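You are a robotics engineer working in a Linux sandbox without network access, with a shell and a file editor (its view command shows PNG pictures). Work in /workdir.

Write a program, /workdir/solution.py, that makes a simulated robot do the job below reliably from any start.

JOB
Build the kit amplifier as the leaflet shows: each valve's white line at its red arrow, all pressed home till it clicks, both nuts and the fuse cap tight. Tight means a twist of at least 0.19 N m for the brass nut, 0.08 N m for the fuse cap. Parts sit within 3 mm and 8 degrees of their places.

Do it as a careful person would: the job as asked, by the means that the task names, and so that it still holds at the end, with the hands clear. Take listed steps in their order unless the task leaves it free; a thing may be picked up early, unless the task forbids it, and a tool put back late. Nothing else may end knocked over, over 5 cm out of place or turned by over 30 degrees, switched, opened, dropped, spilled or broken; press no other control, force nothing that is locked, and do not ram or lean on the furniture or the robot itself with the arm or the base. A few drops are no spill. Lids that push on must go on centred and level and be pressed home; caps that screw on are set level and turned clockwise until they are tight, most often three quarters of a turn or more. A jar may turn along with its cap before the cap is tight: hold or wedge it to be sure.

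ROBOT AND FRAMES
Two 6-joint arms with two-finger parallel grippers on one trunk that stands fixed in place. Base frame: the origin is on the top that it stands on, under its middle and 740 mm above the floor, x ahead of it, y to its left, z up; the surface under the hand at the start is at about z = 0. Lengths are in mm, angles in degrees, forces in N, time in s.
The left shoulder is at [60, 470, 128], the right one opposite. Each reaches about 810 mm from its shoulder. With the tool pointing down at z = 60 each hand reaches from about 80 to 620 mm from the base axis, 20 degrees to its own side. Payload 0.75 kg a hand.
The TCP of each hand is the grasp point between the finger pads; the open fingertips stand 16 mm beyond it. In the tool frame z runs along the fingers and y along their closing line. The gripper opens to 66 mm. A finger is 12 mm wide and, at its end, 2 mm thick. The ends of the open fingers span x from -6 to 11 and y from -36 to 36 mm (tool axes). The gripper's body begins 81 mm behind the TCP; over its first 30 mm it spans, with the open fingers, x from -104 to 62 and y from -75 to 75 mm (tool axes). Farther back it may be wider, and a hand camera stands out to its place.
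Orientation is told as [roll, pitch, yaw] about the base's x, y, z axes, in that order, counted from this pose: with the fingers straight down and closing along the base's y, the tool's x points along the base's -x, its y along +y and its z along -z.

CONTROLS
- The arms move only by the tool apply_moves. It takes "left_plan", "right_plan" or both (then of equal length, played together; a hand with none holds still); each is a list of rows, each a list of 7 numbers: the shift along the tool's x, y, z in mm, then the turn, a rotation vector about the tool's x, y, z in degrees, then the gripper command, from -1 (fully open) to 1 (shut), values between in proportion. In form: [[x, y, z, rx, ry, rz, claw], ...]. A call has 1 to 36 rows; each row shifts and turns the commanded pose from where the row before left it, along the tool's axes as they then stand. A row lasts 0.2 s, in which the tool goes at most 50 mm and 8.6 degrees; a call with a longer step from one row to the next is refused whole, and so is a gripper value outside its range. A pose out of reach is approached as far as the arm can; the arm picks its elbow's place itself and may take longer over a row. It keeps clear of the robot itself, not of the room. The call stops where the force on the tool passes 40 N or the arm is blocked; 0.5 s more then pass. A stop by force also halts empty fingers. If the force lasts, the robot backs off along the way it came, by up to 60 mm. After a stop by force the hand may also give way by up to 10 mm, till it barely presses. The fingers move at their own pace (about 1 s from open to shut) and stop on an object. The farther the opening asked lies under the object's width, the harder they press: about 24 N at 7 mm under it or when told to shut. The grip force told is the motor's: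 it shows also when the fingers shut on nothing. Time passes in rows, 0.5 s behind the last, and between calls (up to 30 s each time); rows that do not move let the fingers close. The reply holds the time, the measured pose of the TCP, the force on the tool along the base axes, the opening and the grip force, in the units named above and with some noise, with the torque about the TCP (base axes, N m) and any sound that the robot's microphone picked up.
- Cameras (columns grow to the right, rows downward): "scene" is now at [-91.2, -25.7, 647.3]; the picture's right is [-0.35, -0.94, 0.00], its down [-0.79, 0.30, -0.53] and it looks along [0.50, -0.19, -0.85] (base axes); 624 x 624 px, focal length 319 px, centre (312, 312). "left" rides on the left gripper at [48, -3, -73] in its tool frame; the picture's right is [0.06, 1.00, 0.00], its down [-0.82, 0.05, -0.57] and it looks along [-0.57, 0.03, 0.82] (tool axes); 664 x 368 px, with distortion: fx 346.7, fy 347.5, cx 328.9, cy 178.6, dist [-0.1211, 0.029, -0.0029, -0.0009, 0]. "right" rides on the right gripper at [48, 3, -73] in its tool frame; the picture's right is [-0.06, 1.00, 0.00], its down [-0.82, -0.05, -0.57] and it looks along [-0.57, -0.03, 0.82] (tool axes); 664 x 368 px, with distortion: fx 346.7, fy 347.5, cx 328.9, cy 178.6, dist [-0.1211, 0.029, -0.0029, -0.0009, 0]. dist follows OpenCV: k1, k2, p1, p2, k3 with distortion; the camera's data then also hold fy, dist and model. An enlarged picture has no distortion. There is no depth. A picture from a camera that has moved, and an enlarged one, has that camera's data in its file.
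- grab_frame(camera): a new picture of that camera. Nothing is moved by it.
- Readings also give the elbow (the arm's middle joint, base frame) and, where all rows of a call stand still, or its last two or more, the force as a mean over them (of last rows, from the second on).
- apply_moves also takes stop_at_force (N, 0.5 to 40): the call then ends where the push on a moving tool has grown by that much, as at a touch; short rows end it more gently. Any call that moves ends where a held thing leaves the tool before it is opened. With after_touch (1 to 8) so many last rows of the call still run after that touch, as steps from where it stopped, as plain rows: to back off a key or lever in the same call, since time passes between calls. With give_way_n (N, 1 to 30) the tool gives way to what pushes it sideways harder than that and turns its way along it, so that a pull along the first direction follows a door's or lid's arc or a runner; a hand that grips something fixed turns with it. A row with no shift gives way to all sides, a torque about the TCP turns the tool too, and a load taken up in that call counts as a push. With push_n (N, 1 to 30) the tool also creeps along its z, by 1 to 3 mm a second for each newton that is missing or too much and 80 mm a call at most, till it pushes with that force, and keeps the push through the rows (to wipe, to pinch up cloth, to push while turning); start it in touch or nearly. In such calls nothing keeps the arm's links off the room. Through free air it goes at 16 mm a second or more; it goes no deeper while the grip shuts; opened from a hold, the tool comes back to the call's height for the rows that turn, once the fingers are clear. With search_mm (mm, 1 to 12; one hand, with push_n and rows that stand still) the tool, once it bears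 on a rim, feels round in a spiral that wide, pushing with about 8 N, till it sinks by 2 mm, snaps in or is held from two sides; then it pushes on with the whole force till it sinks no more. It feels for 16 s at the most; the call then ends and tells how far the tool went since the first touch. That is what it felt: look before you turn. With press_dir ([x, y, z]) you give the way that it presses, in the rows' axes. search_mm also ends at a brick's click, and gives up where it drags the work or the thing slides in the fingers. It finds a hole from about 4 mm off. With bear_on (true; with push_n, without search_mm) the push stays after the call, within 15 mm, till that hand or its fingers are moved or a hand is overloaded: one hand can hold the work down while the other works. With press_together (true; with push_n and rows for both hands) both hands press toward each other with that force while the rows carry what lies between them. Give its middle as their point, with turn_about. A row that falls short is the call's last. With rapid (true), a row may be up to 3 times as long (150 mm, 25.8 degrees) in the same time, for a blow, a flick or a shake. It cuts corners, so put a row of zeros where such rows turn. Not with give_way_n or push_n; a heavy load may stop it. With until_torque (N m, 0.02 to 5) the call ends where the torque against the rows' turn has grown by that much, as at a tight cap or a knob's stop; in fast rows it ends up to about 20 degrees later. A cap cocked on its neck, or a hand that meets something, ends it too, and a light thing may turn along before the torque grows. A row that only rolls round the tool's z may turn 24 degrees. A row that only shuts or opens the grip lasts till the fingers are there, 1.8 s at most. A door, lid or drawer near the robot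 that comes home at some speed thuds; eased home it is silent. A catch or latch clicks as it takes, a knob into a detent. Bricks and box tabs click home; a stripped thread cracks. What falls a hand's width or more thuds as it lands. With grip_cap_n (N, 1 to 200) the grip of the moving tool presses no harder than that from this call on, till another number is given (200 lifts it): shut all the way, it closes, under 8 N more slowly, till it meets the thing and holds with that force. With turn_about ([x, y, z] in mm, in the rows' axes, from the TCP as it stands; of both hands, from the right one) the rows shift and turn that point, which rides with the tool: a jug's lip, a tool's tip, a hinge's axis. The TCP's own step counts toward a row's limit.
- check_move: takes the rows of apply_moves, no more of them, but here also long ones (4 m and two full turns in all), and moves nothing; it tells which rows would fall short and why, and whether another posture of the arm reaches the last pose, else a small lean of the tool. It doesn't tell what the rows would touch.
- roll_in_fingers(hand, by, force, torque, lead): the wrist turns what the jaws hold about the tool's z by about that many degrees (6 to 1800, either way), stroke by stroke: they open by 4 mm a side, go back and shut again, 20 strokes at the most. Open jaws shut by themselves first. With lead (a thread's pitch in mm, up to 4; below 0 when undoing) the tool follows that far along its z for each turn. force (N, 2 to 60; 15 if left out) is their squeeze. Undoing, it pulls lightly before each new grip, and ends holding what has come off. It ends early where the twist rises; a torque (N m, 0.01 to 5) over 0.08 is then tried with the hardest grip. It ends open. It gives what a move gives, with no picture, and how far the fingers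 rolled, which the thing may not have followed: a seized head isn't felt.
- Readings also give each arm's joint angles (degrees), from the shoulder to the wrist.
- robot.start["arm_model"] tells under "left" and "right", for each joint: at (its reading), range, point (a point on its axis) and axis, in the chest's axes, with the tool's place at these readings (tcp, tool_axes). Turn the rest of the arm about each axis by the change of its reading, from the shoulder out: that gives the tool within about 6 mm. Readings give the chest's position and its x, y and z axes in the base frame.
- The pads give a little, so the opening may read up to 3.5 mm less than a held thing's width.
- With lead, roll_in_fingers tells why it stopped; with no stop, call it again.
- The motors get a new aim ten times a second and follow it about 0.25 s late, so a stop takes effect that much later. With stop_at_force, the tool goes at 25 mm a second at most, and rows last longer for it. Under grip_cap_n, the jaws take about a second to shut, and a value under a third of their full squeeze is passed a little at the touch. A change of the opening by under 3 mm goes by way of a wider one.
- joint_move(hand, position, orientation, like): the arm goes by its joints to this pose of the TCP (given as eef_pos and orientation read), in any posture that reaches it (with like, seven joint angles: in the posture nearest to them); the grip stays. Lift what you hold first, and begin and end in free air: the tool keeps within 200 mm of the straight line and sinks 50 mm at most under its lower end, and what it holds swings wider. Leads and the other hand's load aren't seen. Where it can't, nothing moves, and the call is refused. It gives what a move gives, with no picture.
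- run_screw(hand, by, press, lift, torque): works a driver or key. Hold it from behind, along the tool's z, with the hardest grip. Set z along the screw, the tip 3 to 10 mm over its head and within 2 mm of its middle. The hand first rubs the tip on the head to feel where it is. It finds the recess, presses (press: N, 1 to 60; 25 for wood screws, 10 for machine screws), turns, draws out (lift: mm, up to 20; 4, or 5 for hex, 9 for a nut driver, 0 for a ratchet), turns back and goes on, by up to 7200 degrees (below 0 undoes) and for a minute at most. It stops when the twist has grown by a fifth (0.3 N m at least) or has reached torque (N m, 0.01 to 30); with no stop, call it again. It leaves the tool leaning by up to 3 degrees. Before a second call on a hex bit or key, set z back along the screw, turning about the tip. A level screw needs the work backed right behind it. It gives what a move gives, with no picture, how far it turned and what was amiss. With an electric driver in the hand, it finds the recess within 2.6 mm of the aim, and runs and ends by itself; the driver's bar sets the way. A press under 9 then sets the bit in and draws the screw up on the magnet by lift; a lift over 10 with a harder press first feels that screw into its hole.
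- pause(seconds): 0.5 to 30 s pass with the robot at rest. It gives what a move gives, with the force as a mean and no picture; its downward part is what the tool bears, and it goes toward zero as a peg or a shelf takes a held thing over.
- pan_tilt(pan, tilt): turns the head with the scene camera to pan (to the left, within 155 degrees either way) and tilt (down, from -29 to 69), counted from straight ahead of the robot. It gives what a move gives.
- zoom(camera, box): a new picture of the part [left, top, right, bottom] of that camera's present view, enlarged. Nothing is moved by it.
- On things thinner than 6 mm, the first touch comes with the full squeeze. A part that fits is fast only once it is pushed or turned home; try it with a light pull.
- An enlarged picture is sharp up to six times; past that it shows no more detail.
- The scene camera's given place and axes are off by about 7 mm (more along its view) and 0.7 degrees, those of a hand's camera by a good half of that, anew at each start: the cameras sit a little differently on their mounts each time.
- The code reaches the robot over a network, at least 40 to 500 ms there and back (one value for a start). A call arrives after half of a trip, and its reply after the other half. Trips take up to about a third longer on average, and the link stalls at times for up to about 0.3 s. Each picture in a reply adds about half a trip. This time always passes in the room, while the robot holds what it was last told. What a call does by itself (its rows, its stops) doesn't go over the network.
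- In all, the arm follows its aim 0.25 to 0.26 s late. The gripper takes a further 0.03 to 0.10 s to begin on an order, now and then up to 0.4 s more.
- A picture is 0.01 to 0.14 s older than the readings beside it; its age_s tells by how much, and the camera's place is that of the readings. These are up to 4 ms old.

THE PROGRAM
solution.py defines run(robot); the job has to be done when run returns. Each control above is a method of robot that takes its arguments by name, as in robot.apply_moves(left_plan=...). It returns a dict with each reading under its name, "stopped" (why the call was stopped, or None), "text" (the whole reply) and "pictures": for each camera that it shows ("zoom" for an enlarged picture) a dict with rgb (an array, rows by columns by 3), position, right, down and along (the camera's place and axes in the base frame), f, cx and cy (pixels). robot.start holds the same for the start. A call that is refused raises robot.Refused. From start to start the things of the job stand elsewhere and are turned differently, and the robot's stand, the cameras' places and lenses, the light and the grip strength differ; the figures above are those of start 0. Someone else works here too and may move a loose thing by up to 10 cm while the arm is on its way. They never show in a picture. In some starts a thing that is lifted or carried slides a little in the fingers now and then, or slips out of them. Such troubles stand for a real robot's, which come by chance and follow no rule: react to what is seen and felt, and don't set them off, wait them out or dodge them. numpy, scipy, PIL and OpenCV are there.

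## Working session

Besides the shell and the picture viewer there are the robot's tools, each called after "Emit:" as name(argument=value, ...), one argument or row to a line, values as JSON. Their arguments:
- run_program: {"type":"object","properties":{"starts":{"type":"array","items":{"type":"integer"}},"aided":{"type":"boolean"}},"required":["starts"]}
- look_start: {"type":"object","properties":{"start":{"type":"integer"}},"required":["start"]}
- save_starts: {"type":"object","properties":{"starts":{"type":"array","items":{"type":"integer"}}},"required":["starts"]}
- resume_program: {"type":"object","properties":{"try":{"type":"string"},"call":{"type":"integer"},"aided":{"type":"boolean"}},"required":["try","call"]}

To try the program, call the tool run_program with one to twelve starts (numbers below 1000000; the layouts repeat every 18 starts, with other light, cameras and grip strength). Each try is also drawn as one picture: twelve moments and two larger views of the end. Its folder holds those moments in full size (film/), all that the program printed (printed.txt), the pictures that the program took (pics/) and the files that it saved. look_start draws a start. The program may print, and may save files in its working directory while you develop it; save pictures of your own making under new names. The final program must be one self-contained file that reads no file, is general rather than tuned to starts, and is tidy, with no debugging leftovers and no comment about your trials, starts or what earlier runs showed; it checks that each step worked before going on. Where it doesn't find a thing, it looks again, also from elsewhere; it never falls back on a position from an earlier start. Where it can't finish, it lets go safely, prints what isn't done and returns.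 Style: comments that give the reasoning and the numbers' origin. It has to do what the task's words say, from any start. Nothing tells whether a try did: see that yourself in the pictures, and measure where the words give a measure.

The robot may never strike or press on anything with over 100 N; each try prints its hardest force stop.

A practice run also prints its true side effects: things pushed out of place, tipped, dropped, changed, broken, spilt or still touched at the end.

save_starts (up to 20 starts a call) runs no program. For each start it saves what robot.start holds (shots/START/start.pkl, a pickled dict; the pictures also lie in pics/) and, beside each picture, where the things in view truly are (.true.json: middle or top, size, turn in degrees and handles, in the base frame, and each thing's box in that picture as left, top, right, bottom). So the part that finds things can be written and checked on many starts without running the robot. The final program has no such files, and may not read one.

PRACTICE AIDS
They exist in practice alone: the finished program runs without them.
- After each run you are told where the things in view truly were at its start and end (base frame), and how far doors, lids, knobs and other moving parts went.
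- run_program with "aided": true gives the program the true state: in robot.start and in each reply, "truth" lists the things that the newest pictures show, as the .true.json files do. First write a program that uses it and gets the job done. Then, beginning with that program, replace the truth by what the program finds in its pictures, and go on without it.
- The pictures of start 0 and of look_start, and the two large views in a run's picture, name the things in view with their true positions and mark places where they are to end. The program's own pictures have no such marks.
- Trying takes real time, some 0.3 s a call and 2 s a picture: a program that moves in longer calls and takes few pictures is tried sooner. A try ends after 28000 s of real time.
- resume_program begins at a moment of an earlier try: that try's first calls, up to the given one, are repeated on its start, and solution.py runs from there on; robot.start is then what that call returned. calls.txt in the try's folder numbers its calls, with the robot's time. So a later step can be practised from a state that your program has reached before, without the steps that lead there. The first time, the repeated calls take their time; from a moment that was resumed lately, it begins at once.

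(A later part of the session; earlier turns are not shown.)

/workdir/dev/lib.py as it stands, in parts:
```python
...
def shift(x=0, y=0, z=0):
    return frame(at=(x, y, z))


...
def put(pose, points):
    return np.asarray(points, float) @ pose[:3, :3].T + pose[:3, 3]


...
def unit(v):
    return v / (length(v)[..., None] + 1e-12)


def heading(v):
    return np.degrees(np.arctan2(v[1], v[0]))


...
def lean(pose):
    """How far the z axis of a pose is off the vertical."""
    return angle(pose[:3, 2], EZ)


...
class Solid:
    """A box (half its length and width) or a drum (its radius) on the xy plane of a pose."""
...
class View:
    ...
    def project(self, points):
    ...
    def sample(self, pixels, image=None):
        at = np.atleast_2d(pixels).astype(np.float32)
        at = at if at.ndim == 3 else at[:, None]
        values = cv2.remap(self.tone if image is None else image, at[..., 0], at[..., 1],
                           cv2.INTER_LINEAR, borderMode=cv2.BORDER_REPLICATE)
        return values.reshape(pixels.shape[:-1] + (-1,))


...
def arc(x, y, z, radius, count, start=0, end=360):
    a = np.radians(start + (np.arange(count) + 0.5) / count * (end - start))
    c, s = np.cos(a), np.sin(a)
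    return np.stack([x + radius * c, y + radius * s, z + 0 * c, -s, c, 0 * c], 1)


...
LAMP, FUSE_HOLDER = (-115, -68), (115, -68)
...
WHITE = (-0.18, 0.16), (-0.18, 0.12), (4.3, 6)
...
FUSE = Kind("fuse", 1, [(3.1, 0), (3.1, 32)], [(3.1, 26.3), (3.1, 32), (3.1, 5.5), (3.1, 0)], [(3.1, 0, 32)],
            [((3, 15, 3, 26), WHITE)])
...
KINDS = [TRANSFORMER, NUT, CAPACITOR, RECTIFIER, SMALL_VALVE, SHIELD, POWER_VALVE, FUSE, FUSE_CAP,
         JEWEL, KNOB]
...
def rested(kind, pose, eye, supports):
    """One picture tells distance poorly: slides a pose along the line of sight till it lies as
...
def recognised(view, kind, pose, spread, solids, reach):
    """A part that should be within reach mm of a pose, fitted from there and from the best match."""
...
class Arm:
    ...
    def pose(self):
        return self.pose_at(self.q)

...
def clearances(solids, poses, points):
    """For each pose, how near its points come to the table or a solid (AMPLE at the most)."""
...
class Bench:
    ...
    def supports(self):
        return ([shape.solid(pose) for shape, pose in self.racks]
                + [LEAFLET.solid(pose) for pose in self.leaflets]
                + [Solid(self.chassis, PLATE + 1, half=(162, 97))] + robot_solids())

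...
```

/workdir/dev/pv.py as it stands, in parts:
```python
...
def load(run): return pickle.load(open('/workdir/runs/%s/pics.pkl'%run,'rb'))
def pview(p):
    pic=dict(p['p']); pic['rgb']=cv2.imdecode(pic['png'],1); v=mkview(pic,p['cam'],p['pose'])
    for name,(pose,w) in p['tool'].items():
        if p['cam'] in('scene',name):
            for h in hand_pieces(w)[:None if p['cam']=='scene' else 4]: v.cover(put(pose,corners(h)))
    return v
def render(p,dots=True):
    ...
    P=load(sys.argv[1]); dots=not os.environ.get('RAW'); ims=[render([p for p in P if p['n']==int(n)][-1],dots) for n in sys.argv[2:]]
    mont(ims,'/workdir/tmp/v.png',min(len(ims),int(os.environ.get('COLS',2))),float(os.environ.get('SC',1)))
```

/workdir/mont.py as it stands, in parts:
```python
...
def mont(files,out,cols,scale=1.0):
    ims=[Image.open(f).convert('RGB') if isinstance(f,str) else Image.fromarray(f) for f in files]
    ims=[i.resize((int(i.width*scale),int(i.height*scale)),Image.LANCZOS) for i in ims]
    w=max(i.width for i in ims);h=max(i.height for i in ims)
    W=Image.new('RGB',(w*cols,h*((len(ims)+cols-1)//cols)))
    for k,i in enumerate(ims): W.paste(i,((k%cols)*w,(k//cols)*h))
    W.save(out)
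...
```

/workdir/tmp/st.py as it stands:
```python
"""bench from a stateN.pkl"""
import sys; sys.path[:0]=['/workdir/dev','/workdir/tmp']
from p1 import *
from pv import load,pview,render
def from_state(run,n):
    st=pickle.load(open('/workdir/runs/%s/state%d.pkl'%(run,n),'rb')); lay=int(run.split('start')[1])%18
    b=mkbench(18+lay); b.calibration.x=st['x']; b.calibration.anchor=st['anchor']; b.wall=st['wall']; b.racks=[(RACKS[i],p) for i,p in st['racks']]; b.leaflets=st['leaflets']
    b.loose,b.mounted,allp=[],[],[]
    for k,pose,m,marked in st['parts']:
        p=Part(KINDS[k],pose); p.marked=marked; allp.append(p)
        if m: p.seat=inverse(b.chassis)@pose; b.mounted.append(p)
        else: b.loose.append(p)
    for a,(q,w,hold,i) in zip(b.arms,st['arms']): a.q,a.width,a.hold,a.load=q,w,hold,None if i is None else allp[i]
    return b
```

```bash
cd /workdir; cat > tmp/k9.py <<'EOF'
import sys,glob; sys.path[:0]=['/workdir/dev']
from pv import *
S=[]
for f in sorted(glob.glob('/workdir/runs/02[234]_*/pics.pkl')):
    for p in load(f.split('/')[-2]):
        if 'seen' in p and KINDS[p['kind']] is FUSE and p.get('tag') in('locate','confirm'): p['run']=f.split('/')[-2]; S.append(p)
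pickle.dump(S,open('/workdir/tmp/fuselooks.pkl','wb'))
for p in S:
    v=pview(p); hold=[Solid(p['chassis']@shift(*FUSE_HOLDER),67.5,6)]
    out=[]
    for paints,solids in (([((3,15,3,26),WHITE)],[]),([((3,15,3,26),WHITE)],hold),([((3,15,3,26),WHITE),((2.3,32,0.5,32),WHITE)],hold)):
        FUSE.paints=paints
        out.append('%.2f'%recognised(v,FUSE,p['guess'],p['spread'],solids,4 if p['tag']=='confirm' else 12).score)
    t=[t for t in p['truth'] if t['name']=='fuse']
    print(p['run'],p['n'],p['tag'],'%.2f'%p['score'],out,'lean %.0f'%lean(p['guess']),t[0]['centre'] if t else None)
EOF
python3 tmp/k9.py
```

```text
022_start50 348 locate 0.57 ['0.55', '0.55', '0.55'] lean 0 [310.0, -421.0, 20.0]
022_start50 365 confirm 0.48 ['0.48', '0.57', '0.57'] lean 0 [242.0, -185.0, 70.0]
022_start65 41 locate 0.61 ['0.57', '0.57', '0.57'] lean 0 [310.0, -471.0, 20.0]
022_start65 72 confirm 0.49 ['0.50', '0.63', '0.63'] lean 0 [287.0, -16.0, 70.0]
022_start66 129 locate 0.55 ['0.47', '0.47', '0.43'] lean 0 [310.0, -471.0, 20.0]
022_start66 147 confirm 0.40 ['0.40', '0.58', '0.56'] lean 0 [101.0, -106.0, 70.0]
023_start72 1092 locate 0.62 ['0.52', '0.52', '0.52'] lean 0 [310.0, -571.0, 20.0]
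023_start72 1111 confirm 0.45 ['0.44', '0.52', '0.52'] lean 0 [335.0, -241.0, 70.0]
023_start73 875 locate 0.65 ['0.61', '0.61', '0.61'] lean 0 [310.0, -471.0, 20.0]
023_start73 937 locate -0.16 ['-0.15', '-0.15', '-0.35'] lean 0 [73.0, -269.0, 3.0]
023_start73 958 locate -0.10 ['-0.10', '-0.10', '-0.21'] lean 0 [73.0, -269.0, 3.0]
023_start73 976 locate 0.06 ['0.03', '0.03', '-0.23'] lean 0 [73.0, -269.0, 3.0]
023_start74 1042 locate 0.59 ['0.49', '0.49', '0.48'] lean 0 [310.0, -371.0, 20.0]
023_start74 1060 confirm 0.51 ['0.51', '0.64', '0.64'] lean 0 [242.0, -135.0, 70.0]
023_start75 823 locate 0.56 ['0.50', '0.50', '0.50'] lean 0 [310.0, -371.0, 20.0]
023_start75 847 confirm 0.49 ['0.49', '0.60', '0.60'] lean 0 [242.0, -135.0, 70.0]
023_start76 865 locate 0.60 ['0.55', '0.55', '0.55'] lean 0 [260.0, -371.0, 20.0]
023_start76 886 confirm 0.45 ['0.44', '0.53', '0.53'] lean 0 [205.0, -139.0, 70.0]
023_start77 1012 locate 0.61 ['0.48', '0.48', '0.37'] lean 0 [310.0, -371.0, 20.0]
023_start77 1035 confirm 0.44 ['0.44', '0.56', '0.56'] lean 0 [359.0, -120.0, 70.0]
023_start78 961 locate 0.71 ['0.61', '0.61', '0.61'] lean 0 [260.0, -421.0, 20.0]
023_start78 988 confirm 0.52 ['0.51', '0.63', '0.63'] lean 0 [187.0, -184.0, 70.0]
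023_start80 961 locate 0.63 ['0.52', '0.52', '0.52'] lean 0 [310.0, -371.0, 20.0]
023_start80 984 confirm 0.48 ['0.47', '0.60', '0.60'] lean 0 [262.0, -136.0, 70.0]
023_start82 1012 locate 0.63 ['0.52', '0.52', '0.52'] lean 0 [260.0, -421.0, 20.0]
023_start82 1031 confirm 0.50 ['0.51', '0.60', '0.60'] lean 0 [200.0, -177.0, 70.0]
023_start84 992 locate 0.55 ['0.44', '0.44', '0.44'] lean 0 [310.0, -471.0, 20.0]
023_start84 1015 confirm 0.46 ['0.45', '0.58', '0.58'] lean 0 [101.0, -106.0, 70.0]
024_start109 41 locate 0.54 ['0.62', '0.62', '0.62'] lean 0 [310.0, -471.0, 20.0]
024_start109 74 confirm 0.53 ['0.54', '0.58', '0.58'] lean 0 [170.0, -250.0, 70.0]
024_start114 41 locate 0.64 ['0.57', '0.57', '0.57'] lean 0 [260.0, -421.0, 20.0]
024_start114 63 locate 0.66 ['0.67', '0.67', '0.39'] lean 89 [466.0, -543.0, 3.0]
024_start114 90 locate 0.67 ['0.67', '0.67', '0.38'] lean 89 [471.0, -543.0, 3.0]
024_start114 116 locate 0.64 ['0.62', '0.62', '0.62'] lean 89 [475.0, -545.0, 3.0]
024_start114 144 locate 0.67 ['0.67', '0.67', '0.39'] lean 89 [480.0, -546.0, 3.0]
024_start114 171 locate 0.72 ['0.72', '0.72', '0.49'] lean 89 [486.0, -545.0, 3.0]
024_start114 201 locate 0.62 ['0.63', '0.63', '0.63'] lean 89 [489.0, -547.0, 3.0]
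024_start114 228 locate 0.61 ['0.58', '0.58', '0.58'] lean 89 [494.0, -546.0, 3.0]
024_start115 41 locate 0.28 ['0.52', '0.52', '0.52'] lean 0 [310.0, -371.0, 20.0]
024_start115 55 locate 0.11 ['0.02', '0.02', '-0.07'] lean 0 [310.0, -371.0, 20.0]
024_start115 69 locate -0.34 ['-0.28', '-0.28', '-0.28'] lean 80 None
024_start115 84 locate 0.03 ['0.06', '0.06', '-0.13'] lean 0 None
024_start115 140 locate 0.15 ['0.12', '0.12', '-0.04'] lean 0 [310.0, -371.0, 20.0]
024_start115 180 locate -0.17 ['-0.18', '-0.18', '-0.36'] lean 0 [310.0, -371.0, 20.0]
024_start117 41 locate 0.60 ['0.46', '0.46', '0.46'] lean 0 [310.0, -421.0, 20.0]
024_start117 61 locate -0.25 ['-0.29', '-0.29', '-0.29'] lean 0 [287.0, -539.0, 3.0]
024_start117 75 locate 0.64 ['0.64', '0.64', '0.24'] lean 93 [287.0, -539.0, 3.0]
024_start117 79 locate 0.68 ['0.66', '0.66', '0.66'] lean 93 [287.0, -539.0, 3.0]
024_start117 108 locate 0.50 ['0.51', '0.51', '0.11'] lean 100 [291.0, -540.0, 3.0]
024_start117 111 locate 0.66 ['0.67', '0.67', '0.27'] lean 89 [291.0, -540.0, 3.0]
024_start117 180 locate 0.65 ['0.65', '0.65', '0.25'] lean 90 [76.0, -184.0, 3.0]
024_start117 203 confirm 0.74 ['0.74', '0.79', '0.39'] lean 0 [268.0, -159.0, 53.0]
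024_start121 41 locate 0.53 ['0.51', '0.51', '0.51'] lean 0 [310.0, -371.0, 20.0]
024_start121 62 locate -0.35 ['-0.35', '-0.35', '-0.35'] lean 0 None
024_start121 76 locate 0.66 ['0.67', '0.67', '0.67'] lean 90 [284.0, -521.0, 3.0]
024_start121 101 confirm 0.22 ['0.23', '0.22', '0.22'] lean 0 [300.0, -171.0, 53.0]
024_start121 134 locate -0.36 ['-0.26', '-0.26', '-0.26'] lean 80 [300.0, -171.0, 53.0]
024_start121 149 locate 0.39 ['0.39', '0.39', '0.39'] lean 0 [300.0, -171.0, 53.0]
024_start121 152 locate 0.46 ['0.41', '0.41', '0.41'] lean 0 [300.0, -171.0, 53.0]
024_start121 154 locate 0.44 ['0.43', '0.43', '0.43'] lean 0 [300.0, -171.0, 53.0]
024_start121 174 locate -0.23 ['-0.25', '-0.25', '-0.25'] lean 89 [300.0, -171.0, 53.0]
```

```bash
cd /workdir; cat > tmp/k10.py <<'EOF'
import sys,glob; sys.path[:0]=['/workdir/dev']
from pv import *
S=pickle.load(open('/workdir/tmp/fuselooks.pkl','rb'))
ims=[]
for p in S:
    if p['score']<0.38 and p['tag']!='confirm': continue
    v=pview(p); pts=put(p['seen'],np.vstack([arc(0,0,32,r,12)[:,:3] for r in(0.8,1.5,2.2)]))
    rgb=np.log(v.sample(v.project(pts),v.rgb)+6.0); br=rgb.mean(1)
    print(p['run'],p['n'],p['tag'],'facing %.2f'%(p['seen'][:3,2]@unit(v.eye-pts[0])),np.percentile(br,[10,60,90]).round(2),(rgb[:,0]-rgb[:,1]).mean().round(2),(rgb[:,2]-rgb[:,1]).mean().round(2))
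    if p['tag']=='confirm': ims.append(cv2.resize(render(p,False),(332,184)))
mont(ims,'/workdir/tmp/v.png',4,1)
EOF
python3 tmp/k10.py
```

```text
022_start50 348 locate facing 0.94 [4.5 4.6 4.7] -0.07 -0.01
022_start50 365 confirm facing 0.94 [4.6 4.7 4.8] -0.06 0.03
022_start65 41 locate facing 0.93 [4.5 5.  5.1] -0.11 0.06
022_start65 72 confirm facing 0.93 [4.5 4.5 4.6] -0.11 0.06
022_start66 129 locate facing 0.92 [4.1 4.2 4.3] -0.05 0.02
022_start66 147 confirm facing 0.93 [4.3 4.9 5.2] -0.05 -0.03
023_start72 1092 locate facing 0.92 [4.4 4.5 4.5] -0.04 0.05
023_start72 1111 confirm facing 0.92 [4.7 4.8 4.8] -0.02 0.04
023_start73 875 locate facing 0.94 [4.8 5.  5.2] -0.05 0.05
023_start74 1042 locate facing 0.94 [4.2 4.3 4.4] -0.13 0.06
023_start74 1060 confirm facing 0.95 [4.4 4.5 4.7] -0.11 0.07
023_start75 823 locate facing 0.93 [4.4 4.5 4.6] -0.09 0.04
023_start75 847 confirm facing 0.93 [4.4 4.5 4.6] -0.1 0.05
023_start76 865 locate facing 0.93 [4.5 4.6 4.7] -0.02 0.01
023_start76 886 confirm facing 0.92 [4.5 4.6 4.8] -0.06 0.02
023_start77 1012 locate facing 0.92 [4.  4.  4.2] -0.05 -0.01
023_start77 1035 confirm facing 0.92 [4.4 4.4 4.6] -0.02 -0.03
023_start78 961 locate facing 0.92 [4.9 4.9 5. ] -0.08 0.05
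023_start78 988 confirm facing 0.94 [4.7 4.8 5. ] -0.05 0.04
023_start80 961 locate facing 0.92 [4.5 4.5 4.6] -0.04 -0.02
023_start80 984 confirm facing 0.92 [4.4 4.5 5.1] -0.03 -0.0
023_start82 1012 locate facing 0.92 [4.4 4.5 4.6] -0.06 0.07
023_start82 1031 confirm facing 0.92 [4.5 4.6 4.8] -0.05 0.06
023_start84 992 locate facing 0.91 [4.4 5.  5.1] -0.06 0.05
023_start84 1015 confirm facing 0.94 [4.4 4.5 5.2] -0.06 0.06
024_start109 41 locate facing 0.94 [4.7 4.8 5.2] -0.04 0.03
024_start109 74 confirm facing 0.94 [5.  5.4 5.5] -0.04 0.02
024_start114 41 locate facing 0.93 [4.5 4.6 4.7] -0.09 0.04
024_start114 63 locate facing 0.20 [3.1 3.7 3.8] 0.23 -0.34
024_start114 90 locate facing 0.21 [3.  3.6 3.8] 0.23 -0.28
024_start114 116 locate facing -0.45 [4.3 4.5 4.5] -0.06 0.03
024_start114 144 locate facing 0.20 [3.2 3.6 3.7] 0.21 -0.3
024_start114 171 locate facing 0.46 [3.6 3.8 3.9] 0.22 -0.3
024_start114 201 locate facing -0.46 [4.4 4.5 4.5] -0.08 0.04
024_start114 228 locate facing -0.44 [4.4 4.5 4.6] -0.08 0.03
024_start117 41 locate facing 0.90 [4.4 4.4 5. ] -0.02 -0.03
024_start117 75 locate facing 0.86 [3.4 3.9 3.9] 0.24 -0.32
024_start117 79 locate facing -0.49 [4.5 4.7 5.3] -0.02 -0.04
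024_start117 108 locate facing 0.25 [3.1 3.5 3.6] 0.28 -0.34
024_start117 111 locate facing 0.88 [3.6 3.9 3.9] 0.22 -0.3
024_start117 180 locate facing 0.91 [3.7 4.2 4.3] 0.26 -0.38
024_start117 203 confirm facing 1.00 [2.4 2.7 3. ] -0.04 -0.03
024_start121 41 locate facing 0.94 [4.3 4.3 4.4] -0.07 0.04
024_start121 76 locate facing 0.07 [3.1 3.4 3.6] 0.15 -0.24
024_start121 101 confirm facing 0.14 [3.9 4.  4. ] 0.14 -0.16
024_start121 149 locate facing 0.62 [4.4 4.5 4.6] -0.1 0.02
024_start121 152 locate facing 0.70 [4.5 4.6 4.6] -0.13 0.04
024_start121 154 locate facing 0.67 [4.5 4.6 4.7] -0.11 0.03
```

View /workdir/tmp/v.png

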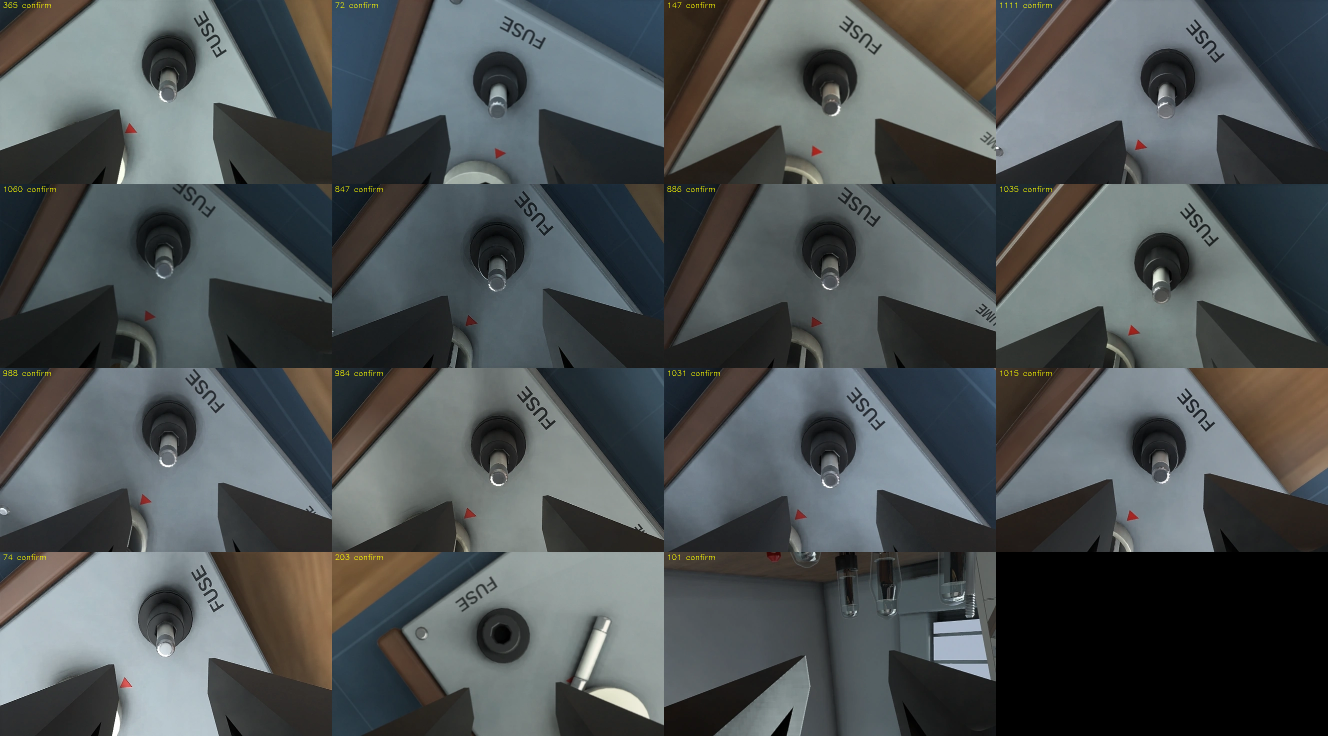

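```bash
cd /workdir; grep -n "PICK\|look locate\|TROUBLE\|SET DOWN\|MOUNT\|permits\|hold " runs/024_start108/log.txt | cut -c1-190 | head -60
```

```text
15:  54.5 #39 PICK small valve right at [ 308.8 -336.7   28.5] lean 0 tilt 0 open 39.0 score 0.69
16:  89.7 #41    look locate 0.43 moved(tool) [0.1 0.1 0. ] turn 0.0 w 39.3 true-mine [-0.   0.3  0.5] yaw 124 tilt 0 z [0.0, 57.0]
17:  99.4 #48    look check_hold 0.70 moved(tool) [ 3.7 -0.2  0.3] turn 0.7 w 19.5 true-mine [ 0.6  1.7 -0.6] yaw 123 tilt 1 z [188.0, 246.0]
18:  99.4 #48    hold [ 2.5 -0.4  3.  -0.1  0.2  0. ] true-mine [-0.5  1.5  2.1] yaw 123 tilt 1 z [188.0, 246.0]
26: 107.0 #53 SET DOWN [105.  25.   0.]
27: 112.3 #55    look check_hold 0.68 moved(tool) [ 0.4  0.1 -0. ] turn 0.1 w 19.4 true-mine [-0.7 -1.7 -0.6] yaw 0 tilt 1 z [12.0, 70.0]
28: 112.3 #55    hold [ 0.3  0.1 -0.   0.   0.1  0. ] true-mine [-0.7 -1.7 -0.6] yaw 0 tilt 1 z [12.0, 70.0]
30: 119.8 #59 PICK small valve right at [105.8  24.5  28.5] lean 0 tilt 0 open 39.0 score 0.69
31: 124.6 #61    look locate 0.69 moved(tool) [-0.7 -0.4 -0. ] turn 0.0 w 39.3 true-mine [-1.2 -1.2  0.4] yaw 1 tilt 0 z [0.0, 57.0]
32: 139.3 #71    look check_hold 0.64 moved(tool) [ 0.3 -0.1 -0.1] turn 0.7 w 19.5 true-mine [-0.4  0.8  2.8] yaw -0 tilt 1 z [192.0, 250.0]
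33: 139.3 #71    hold [ 0.1 -0.  -0.1  0.3  0.6 -0. ] true-mine [-0.4  0.8  2.8] yaw -0 tilt 1 z [192.0, 250.0]
39: 142.4 #74 MOUNT small valve [35. -8.]
40: 148.8 #76    look check_hold 0.64 moved(tool) [ 0.1  0.2 -0.2] turn 0.3 w 19.5 true-mine [1.3 0.3 3. ] yaw 2 tilt 0 z [69.0, 126.0]
41: 148.8 #76    hold [ 0.   0.2 -0.2  0.1  0.3  0. ] true-mine [1.3 0.3 3. ] yaw 2 tilt 0 z [69.0, 126.0]
51: 161.6 #87 PICK small valve right at [ 364.4 -516.2   19.5] lean 59 tilt 45 open 39.0 score 0.64
52: 171.4 #89    look locate 0.50 moved(tool) [ 6.  -1.9  2.5] turn 0.3 w 38.5 true-mine [3.8 3.2 0.2] yaw -20 tilt 63 z [-5.0, 43.0]
53: 171.4 #90 PICK small valve right at [ 355.1 -517.9   22.9] lean 87 tilt 60 open 39.0 score 0.64
54: 180.9 #92    look locate 0.29 moved(tool) [-0.6  0.5  0. ] turn 0.3 w 38.5 true-mine [ 6.3  2.2 -3.9] yaw -11 tilt 63 z [-5.0, 43.0]
55: 180.9 #94 TROUBLE the small valve is not where it was seen ['locate', 'pick', 'deliver', 'advance', 'build']
60: 195.6 #105 PICK small valve right at [ 363.7 -517.    20.1] lean 57 tilt 45 open 39.0 score 0.64
61: 226.4 #107    look locate 0.59 moved(tool) [ 5.3 -0.3  1.8] turn 1.1 w 38.5 true-mine [ 4.   2.2 -0.7] yaw -29 tilt 63 z [-5.0, 43.0]
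62: 226.4 #107 PICK small valve right at [ 357.4 -516.5   28.4] lean 57 tilt 12 open 39.0 score 0.64
63: 234.2 #109    look locate 0.54 moved(tool) [ 14.1   7.9 -17.3] turn 1.1 w 38.5 true-mine [-18.8   3.  -10. ] yaw -29 tilt 63 z [-5.0, 43.0]
64: 234.2 #109 PICK small valve right at [ 365.  -521.2   19.9] lean 58 tilt 45 open 39.0 score 0.64
65: 244.0 #111    look locate 0.59 moved(tool) [6.7 3.7 1.8] turn 1.0 w 38.5 true-mine [ 4.2  2.3 -0.4] yaw -29 tilt 63 z [-5.0, 43.0]
66: 244.0 #111 PICK small valve right at [ 357.4 -516.6   32.2] lean 58 tilt 12 open 39.0 score 0.64
67: 250.5 #113    look locate 0.53 moved(tool) [ 17.8   8.7 -20.7] turn 0.5 w 38.5 true-mine [-23.9   2.5 -13.2] yaw -29 tilt 63 z [-5.0, 43.0]
68: 250.5 #113 PICK small valve right at [ 364.1 -521.6   19.6] lean 58 tilt 45 open 39.0 score 0.64
69: 260.1 #115    look locate 0.62 moved(tool) [5.9 3.8 2. ] turn 1.0 w 38.5 true-mine [4.2 2.4 0.1] yaw -29 tilt 63 z [-5.0, 43.0]
70: 260.1 #115 PICK small valve right at [ 357.3 -517.1   27.7] lean 59 tilt 12 open 39.0 score 0.64
71: 267.8 #117    look locate 0.38 moved(tool) [ 17.1   4.7 -19.5] turn 0.6 w 38.5 true-mine [-21.4  -0.   -9.1] yaw -29 tilt 63 z [-5.0, 43.0]
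72: 267.8 #118 PICK small valve right at [ 363.9 -520.1   20.4] lean 65 tilt 45 open 39.0 score 0.64
73: 281.6 #120    look locate 0.33 moved(tool) [4.4 3.6 1.1] turn 0.3 w 38.5 true-mine [ 3.2  1.7 -1.4] yaw -29 tilt 63 z [-5.0, 43.0]
74: 281.6 #121 PICK small valve right at [ 359.  -516.6   27.6] lean 61 tilt 12 open 39.0 score 0.64
75: 293.8 #123    look locate 0.35 moved(tool) [ 16.    4.  -20.4] turn 0.5 w 38.5 true-mine [-23.1   1.3  -9.5] yaw -19 tilt 63 z [-5.0, 43.0]
76: 293.8 #124 PICK small valve right at [ 364.1 -520.9   20.9] lean 65 tilt 45 open 39.0 score 0.64
77: 306.0 #126    look locate 0.39 moved(tool) [4.9 2.4 2.2] turn 0.3 w 38.5 true-mine [ 3.8  4.  -1.7] yaw -29 tilt 63 z [-5.0, 43.0]
78: 306.0 #127 PICK small valve right at [ 360.7 -517.2   21.6] lean 97 tilt 60 open 39.0 score 0.64
79: 320.0 #129    look locate 0.35 moved(tool) [-2.4  0.5 -2.3] turn 0.3 w 38.5 true-mine [ 4.7  2.9 -3.1] yaw -27 tilt 63 z [-5.0, 43.0]
80: 336.4 #140    look check_hold 0.43 moved(tool) [2.9 0.3 1.7] turn 0.1 w 19.5 true-mine [-1.   1.1 -1.7] yaw -33 tilt 63 z [20.0, 68.0]
81: 336.4 #140    hold [-3.  -0.   9.2  0.1  3.1 -0. ] true-mine [-0.3 -0.7  6.8] yaw -34 tilt 63 z [20.0, 68.0]
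83: 336.4 #140 TROUBLE no way is found to take it to its place ['deliver', 'advance', 'build', 'run', 'run']
85: 339.9 #141 SET DOWN [  15. -185.    0.]
86: 351.7 #144    look check_hold 0.40 moved(tool) [-0.2 -0.1 -0. ] turn 0.3 w 19.5 true-mine [-3.4 -2.7  3.4] yaw 16 tilt 159 z [19.0, 82.0]
87: 351.7 #145    hold [-0.1  0.  -0.1  0.3 -0.2 -0. ] true-mine [-3.4 -2.7  3.4] yaw 16 tilt 159 z [19.0, 82.0]
92: 365.9 #160 PICK small valve right at [  15.2 -190.1   11.1] lean 86 tilt 45 open 39.0 score 0.59
93: 394.4 #162    look locate 0.61 moved(tool) [-1.1 -3.8 -1. ] turn 1.6 w 39.4 true-mine [ 0.6 -3.6 -0.3] yaw -92 tilt 90 z [-3.0, 24.0]
94: 400.8 #168    look check_hold 0.60 moved(tool) [ 0.1  0.  -0.1] turn 0.6 w 19.5 true-mine [ 0.8 -2.8 -0.8] yaw -95 tilt 90 z [22.0, 49.0]
95: 400.8 #168    hold [-0.1 -0.1 -0.1 -0.3  0.5  0. ] true-mine [ 0.8 -2.8 -0.8] yaw -95 tilt 90 z [22.0, 49.0]
96: 407.5 #170    look check_hold 0.58 moved(tool) [-1.4 -0.8  1.6] turn 0.7 w 19.4 true-mine [-2.  -1.6  1.8] yaw -20 tilt 3 z [192.0, 250.0]
97: 407.5 #170    hold [-0.5 -0.2 -0.2  0.2 -0.1 -0. ] true-mine [-0.6 -0.2  1.1] yaw -20 tilt 3 z [192.0, 250.0]
103: 423.9 #178    look check_hold 0.59 moved(tool) [0.1 0.1 0. ] turn 0.2 w 19.4 true-mine [-0.4  1.  -0.1] yaw -20 tilt 3 z [190.0, 249.0]
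104: 423.9 #178    hold [ 0.1  0.1  0.   0.1  0.1 -0. ] true-mine [-0.4  1.  -0.1] yaw -20 tilt 3 z [190.0, 249.0]
106: 427.2 #181    look check_hold 0.60 moved(tool) [-0.3  0.   0.1] turn 0.5 w 19.4 true-mine [-0.5  0.4 -0.4] yaw -19 tilt 3 z [189.0, 248.0]
107: 427.2 #181    hold [-0.2  0.   0.1  0.  -0.5 -0. ] true-mine [-0.5  0.4 -0.4] yaw -19 tilt 3 z [189.0, 248.0]
109: 432.3 #184    look check_hold 0.52 moved(tool) [0.5 0.1 0.1] turn 0.4 w 19.4 true-mine [ 0.8 -0.1  1.5] yaw -19 tilt 4 z [188.0, 247.0]
110: 432.3 #184    hold [ 0.4  0.1  0.1  0.1  0.4 -0. ] true-mine [ 0.8 -0.1  1.5] yaw -19 tilt 4 z [188.0, 247.0]
116: 435.6 #187 SET DOWN [  15. -125.    0.]
117: 446.6 #190    look check_hold 0.63 moved(tool) [ 0.2  0.  -0.1] turn 0.5 w 19.4 true-mine [ 0.6 -3.2 -1.4] yaw -19 tilt 4 z [13.0, 72.0]
118: 446.6 #190    hold [ 0.1  0.  -0.1 -0.1  0.5  0. ] true-mine [ 0.6 -3.2 -1.4] yaw -19 tilt 4 z [13.0, 72.0]
```

```bash
cd /workdir; python3 dev/pv.py 024_start108 107 109 115 129; python3 - <<'EOF'
import sys; sys.path[:0]=['/workdir/dev','/workdir/tmp']
from st import *
np.set_printoptions(precision=1,suppress=True)
b=from_state('024_start108',94); P=load('024_start108')
for r,p in b.racks: print(p[:3,3],heading(p[:,0]))
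for n in (89,107,109,111,113,115):
    p=[p for p in P if p['n']==n][-1]; v=pview(p); k=KINDS[p['kind']]; pose=p['seen']
    print(n,'seen',put(pose,k.middle),'axis',pose[:3,2]*100,'sight',unit(put(pose,k.middle)-v.eye)*100,'rested',put(rested(k,pose,v.eye,b.supports()),k.middle))
    sight=unit(put(pose,k.middle)-v.eye)
    poses=np.array([shift(*(far*sight))@pose for far in np.arange(-16,17,4)])
    print('   table',put(poses[4],k.points)[:,2].min(),clearances(b.supports(),poses,k.points))
print([t for t in p['truth'] if 'valve' in t['name'] or 'rack' in t['name']])
EOF
```

```text
[ 400.8 -506.5    0. ] 0.7984391626976423
[ 315.6 -507.1    0. ] 0.7236923019177542
[303.3  33.6  -0. ] 0.728977436392331
89 seen [ 358.2 -518.5   18.6] axis [85.7  7.5 51. ] sight [  6.3  -4.5 -99.7] rested [ 357.6 -518.1   27.6]
   table -0.6555217706142642 [ -0.3  -1.4  -2.9  -4.5  -4.8  -4.6  -8.6 -12.6 -16.6]
107 seen [ 358.2 -517.5   19.5] axis [83.9  4.9 54.2] sight [  9.3 -10.5 -99. ] rested [ 357.4 -516.5   28.4]
   table -0.5493573570458041 [ -0.1  -1.3  -2.5  -4.2  -4.4  -4.5  -8.5 -12.4 -16.4]
109 seen [ 381.  -518.3   28.8] axis [84.6  6.2 53. ] sight [-86.4 -15.6 -47.8] rested [ 365.  -521.2   19.9]
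   table 9.000641508470613 [3.5 1.5 1.  1.1 2.5 0.9 2.  2.2 1.3]
111 seen [ 358.  -517.6   19.2] axis [84.7  4.6 53. ] sight [  4.3  -7.5 -99.6] rested [ 357.4 -516.6   32.2]
   table -0.5250961992817853 [  0.2  -1.2  -2.5  -4.3  -4.8  -4.6  -8.5 -12.5 -16.5]
113 seen [ 386.1 -517.9   32. ] axis [85.1  4.4 52.3] sight [-86.2 -14.5 -48.5] rested [ 364.1 -521.6   19.6]
   table 12.394105561931735 [4.8 4.9 3.  1.  2.4 1.2 1.8 2.6 1.4]
115 seen [ 357.9 -517.7   18.7] axis [85.5  2.9 51.7] sight [  7.   -6.8 -99.5] rested [ 357.3 -517.1   27.7]
   table -0.7103828980837323 [ -0.6  -1.6  -3.1  -4.4  -5.   -4.7  -8.7 -12.7 -16.6]
[{'name': 'rectifier valve', 'centre': [435.0, -365.0, 51.0], 'size': [37.0, 37.0, 102.0], 'yaw': 53.0, 'tilt': 0, 'foot_top_z': [0.0, 102.0]}, {'name': 'small valve', 'centre': [253.0, -184.0, 80.0], 'size': [21.0, 21.0, 57.0], 'yaw': 4.0, 'tilt': 0, 'foot_top_z': [51.0, 108.0]}, {'name': 'small valve', 'centre': [358.0, -514.0, 19.0], 'size': [21.0, 21.0, 57.0], 'yaw': -20.0, 'tilt': 63, 'foot_top_z': [-5.0, 43.0]}, {'name': 'valve shield', 'centre': [363.0, -315.0, 24.0], 'size': [27.0, 27.0, 48.0], 'yaw': 83.0, 'tilt': 0, 'foot_top_z': [0.0, 48.0]}, {'name': 'valve shield', 'centre': [176.0, -310.0, 24.0], 'size': [27.0, 27.0, 48.0], 'yaw': 86.0, 'tilt': 0, 'foot_top_z': [0.0, 48.0]}, {'name': 'power valve', 'centre': [452.0, -422.0, 48.0], 'size': [32.0, 32.0, 95.0], 'yaw': 0.0, 'tilt': 0, 'foot_top_z': [0.0, 95.0]}, {'name': 'power valve', 'centre': [518.0, -609.0, 48.0], 'size': [32.0, 32.0, 95.0], 'yaw': 44.0, 'tilt': 0, 'foot_top_z': [0.0, 95.0]}]
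```

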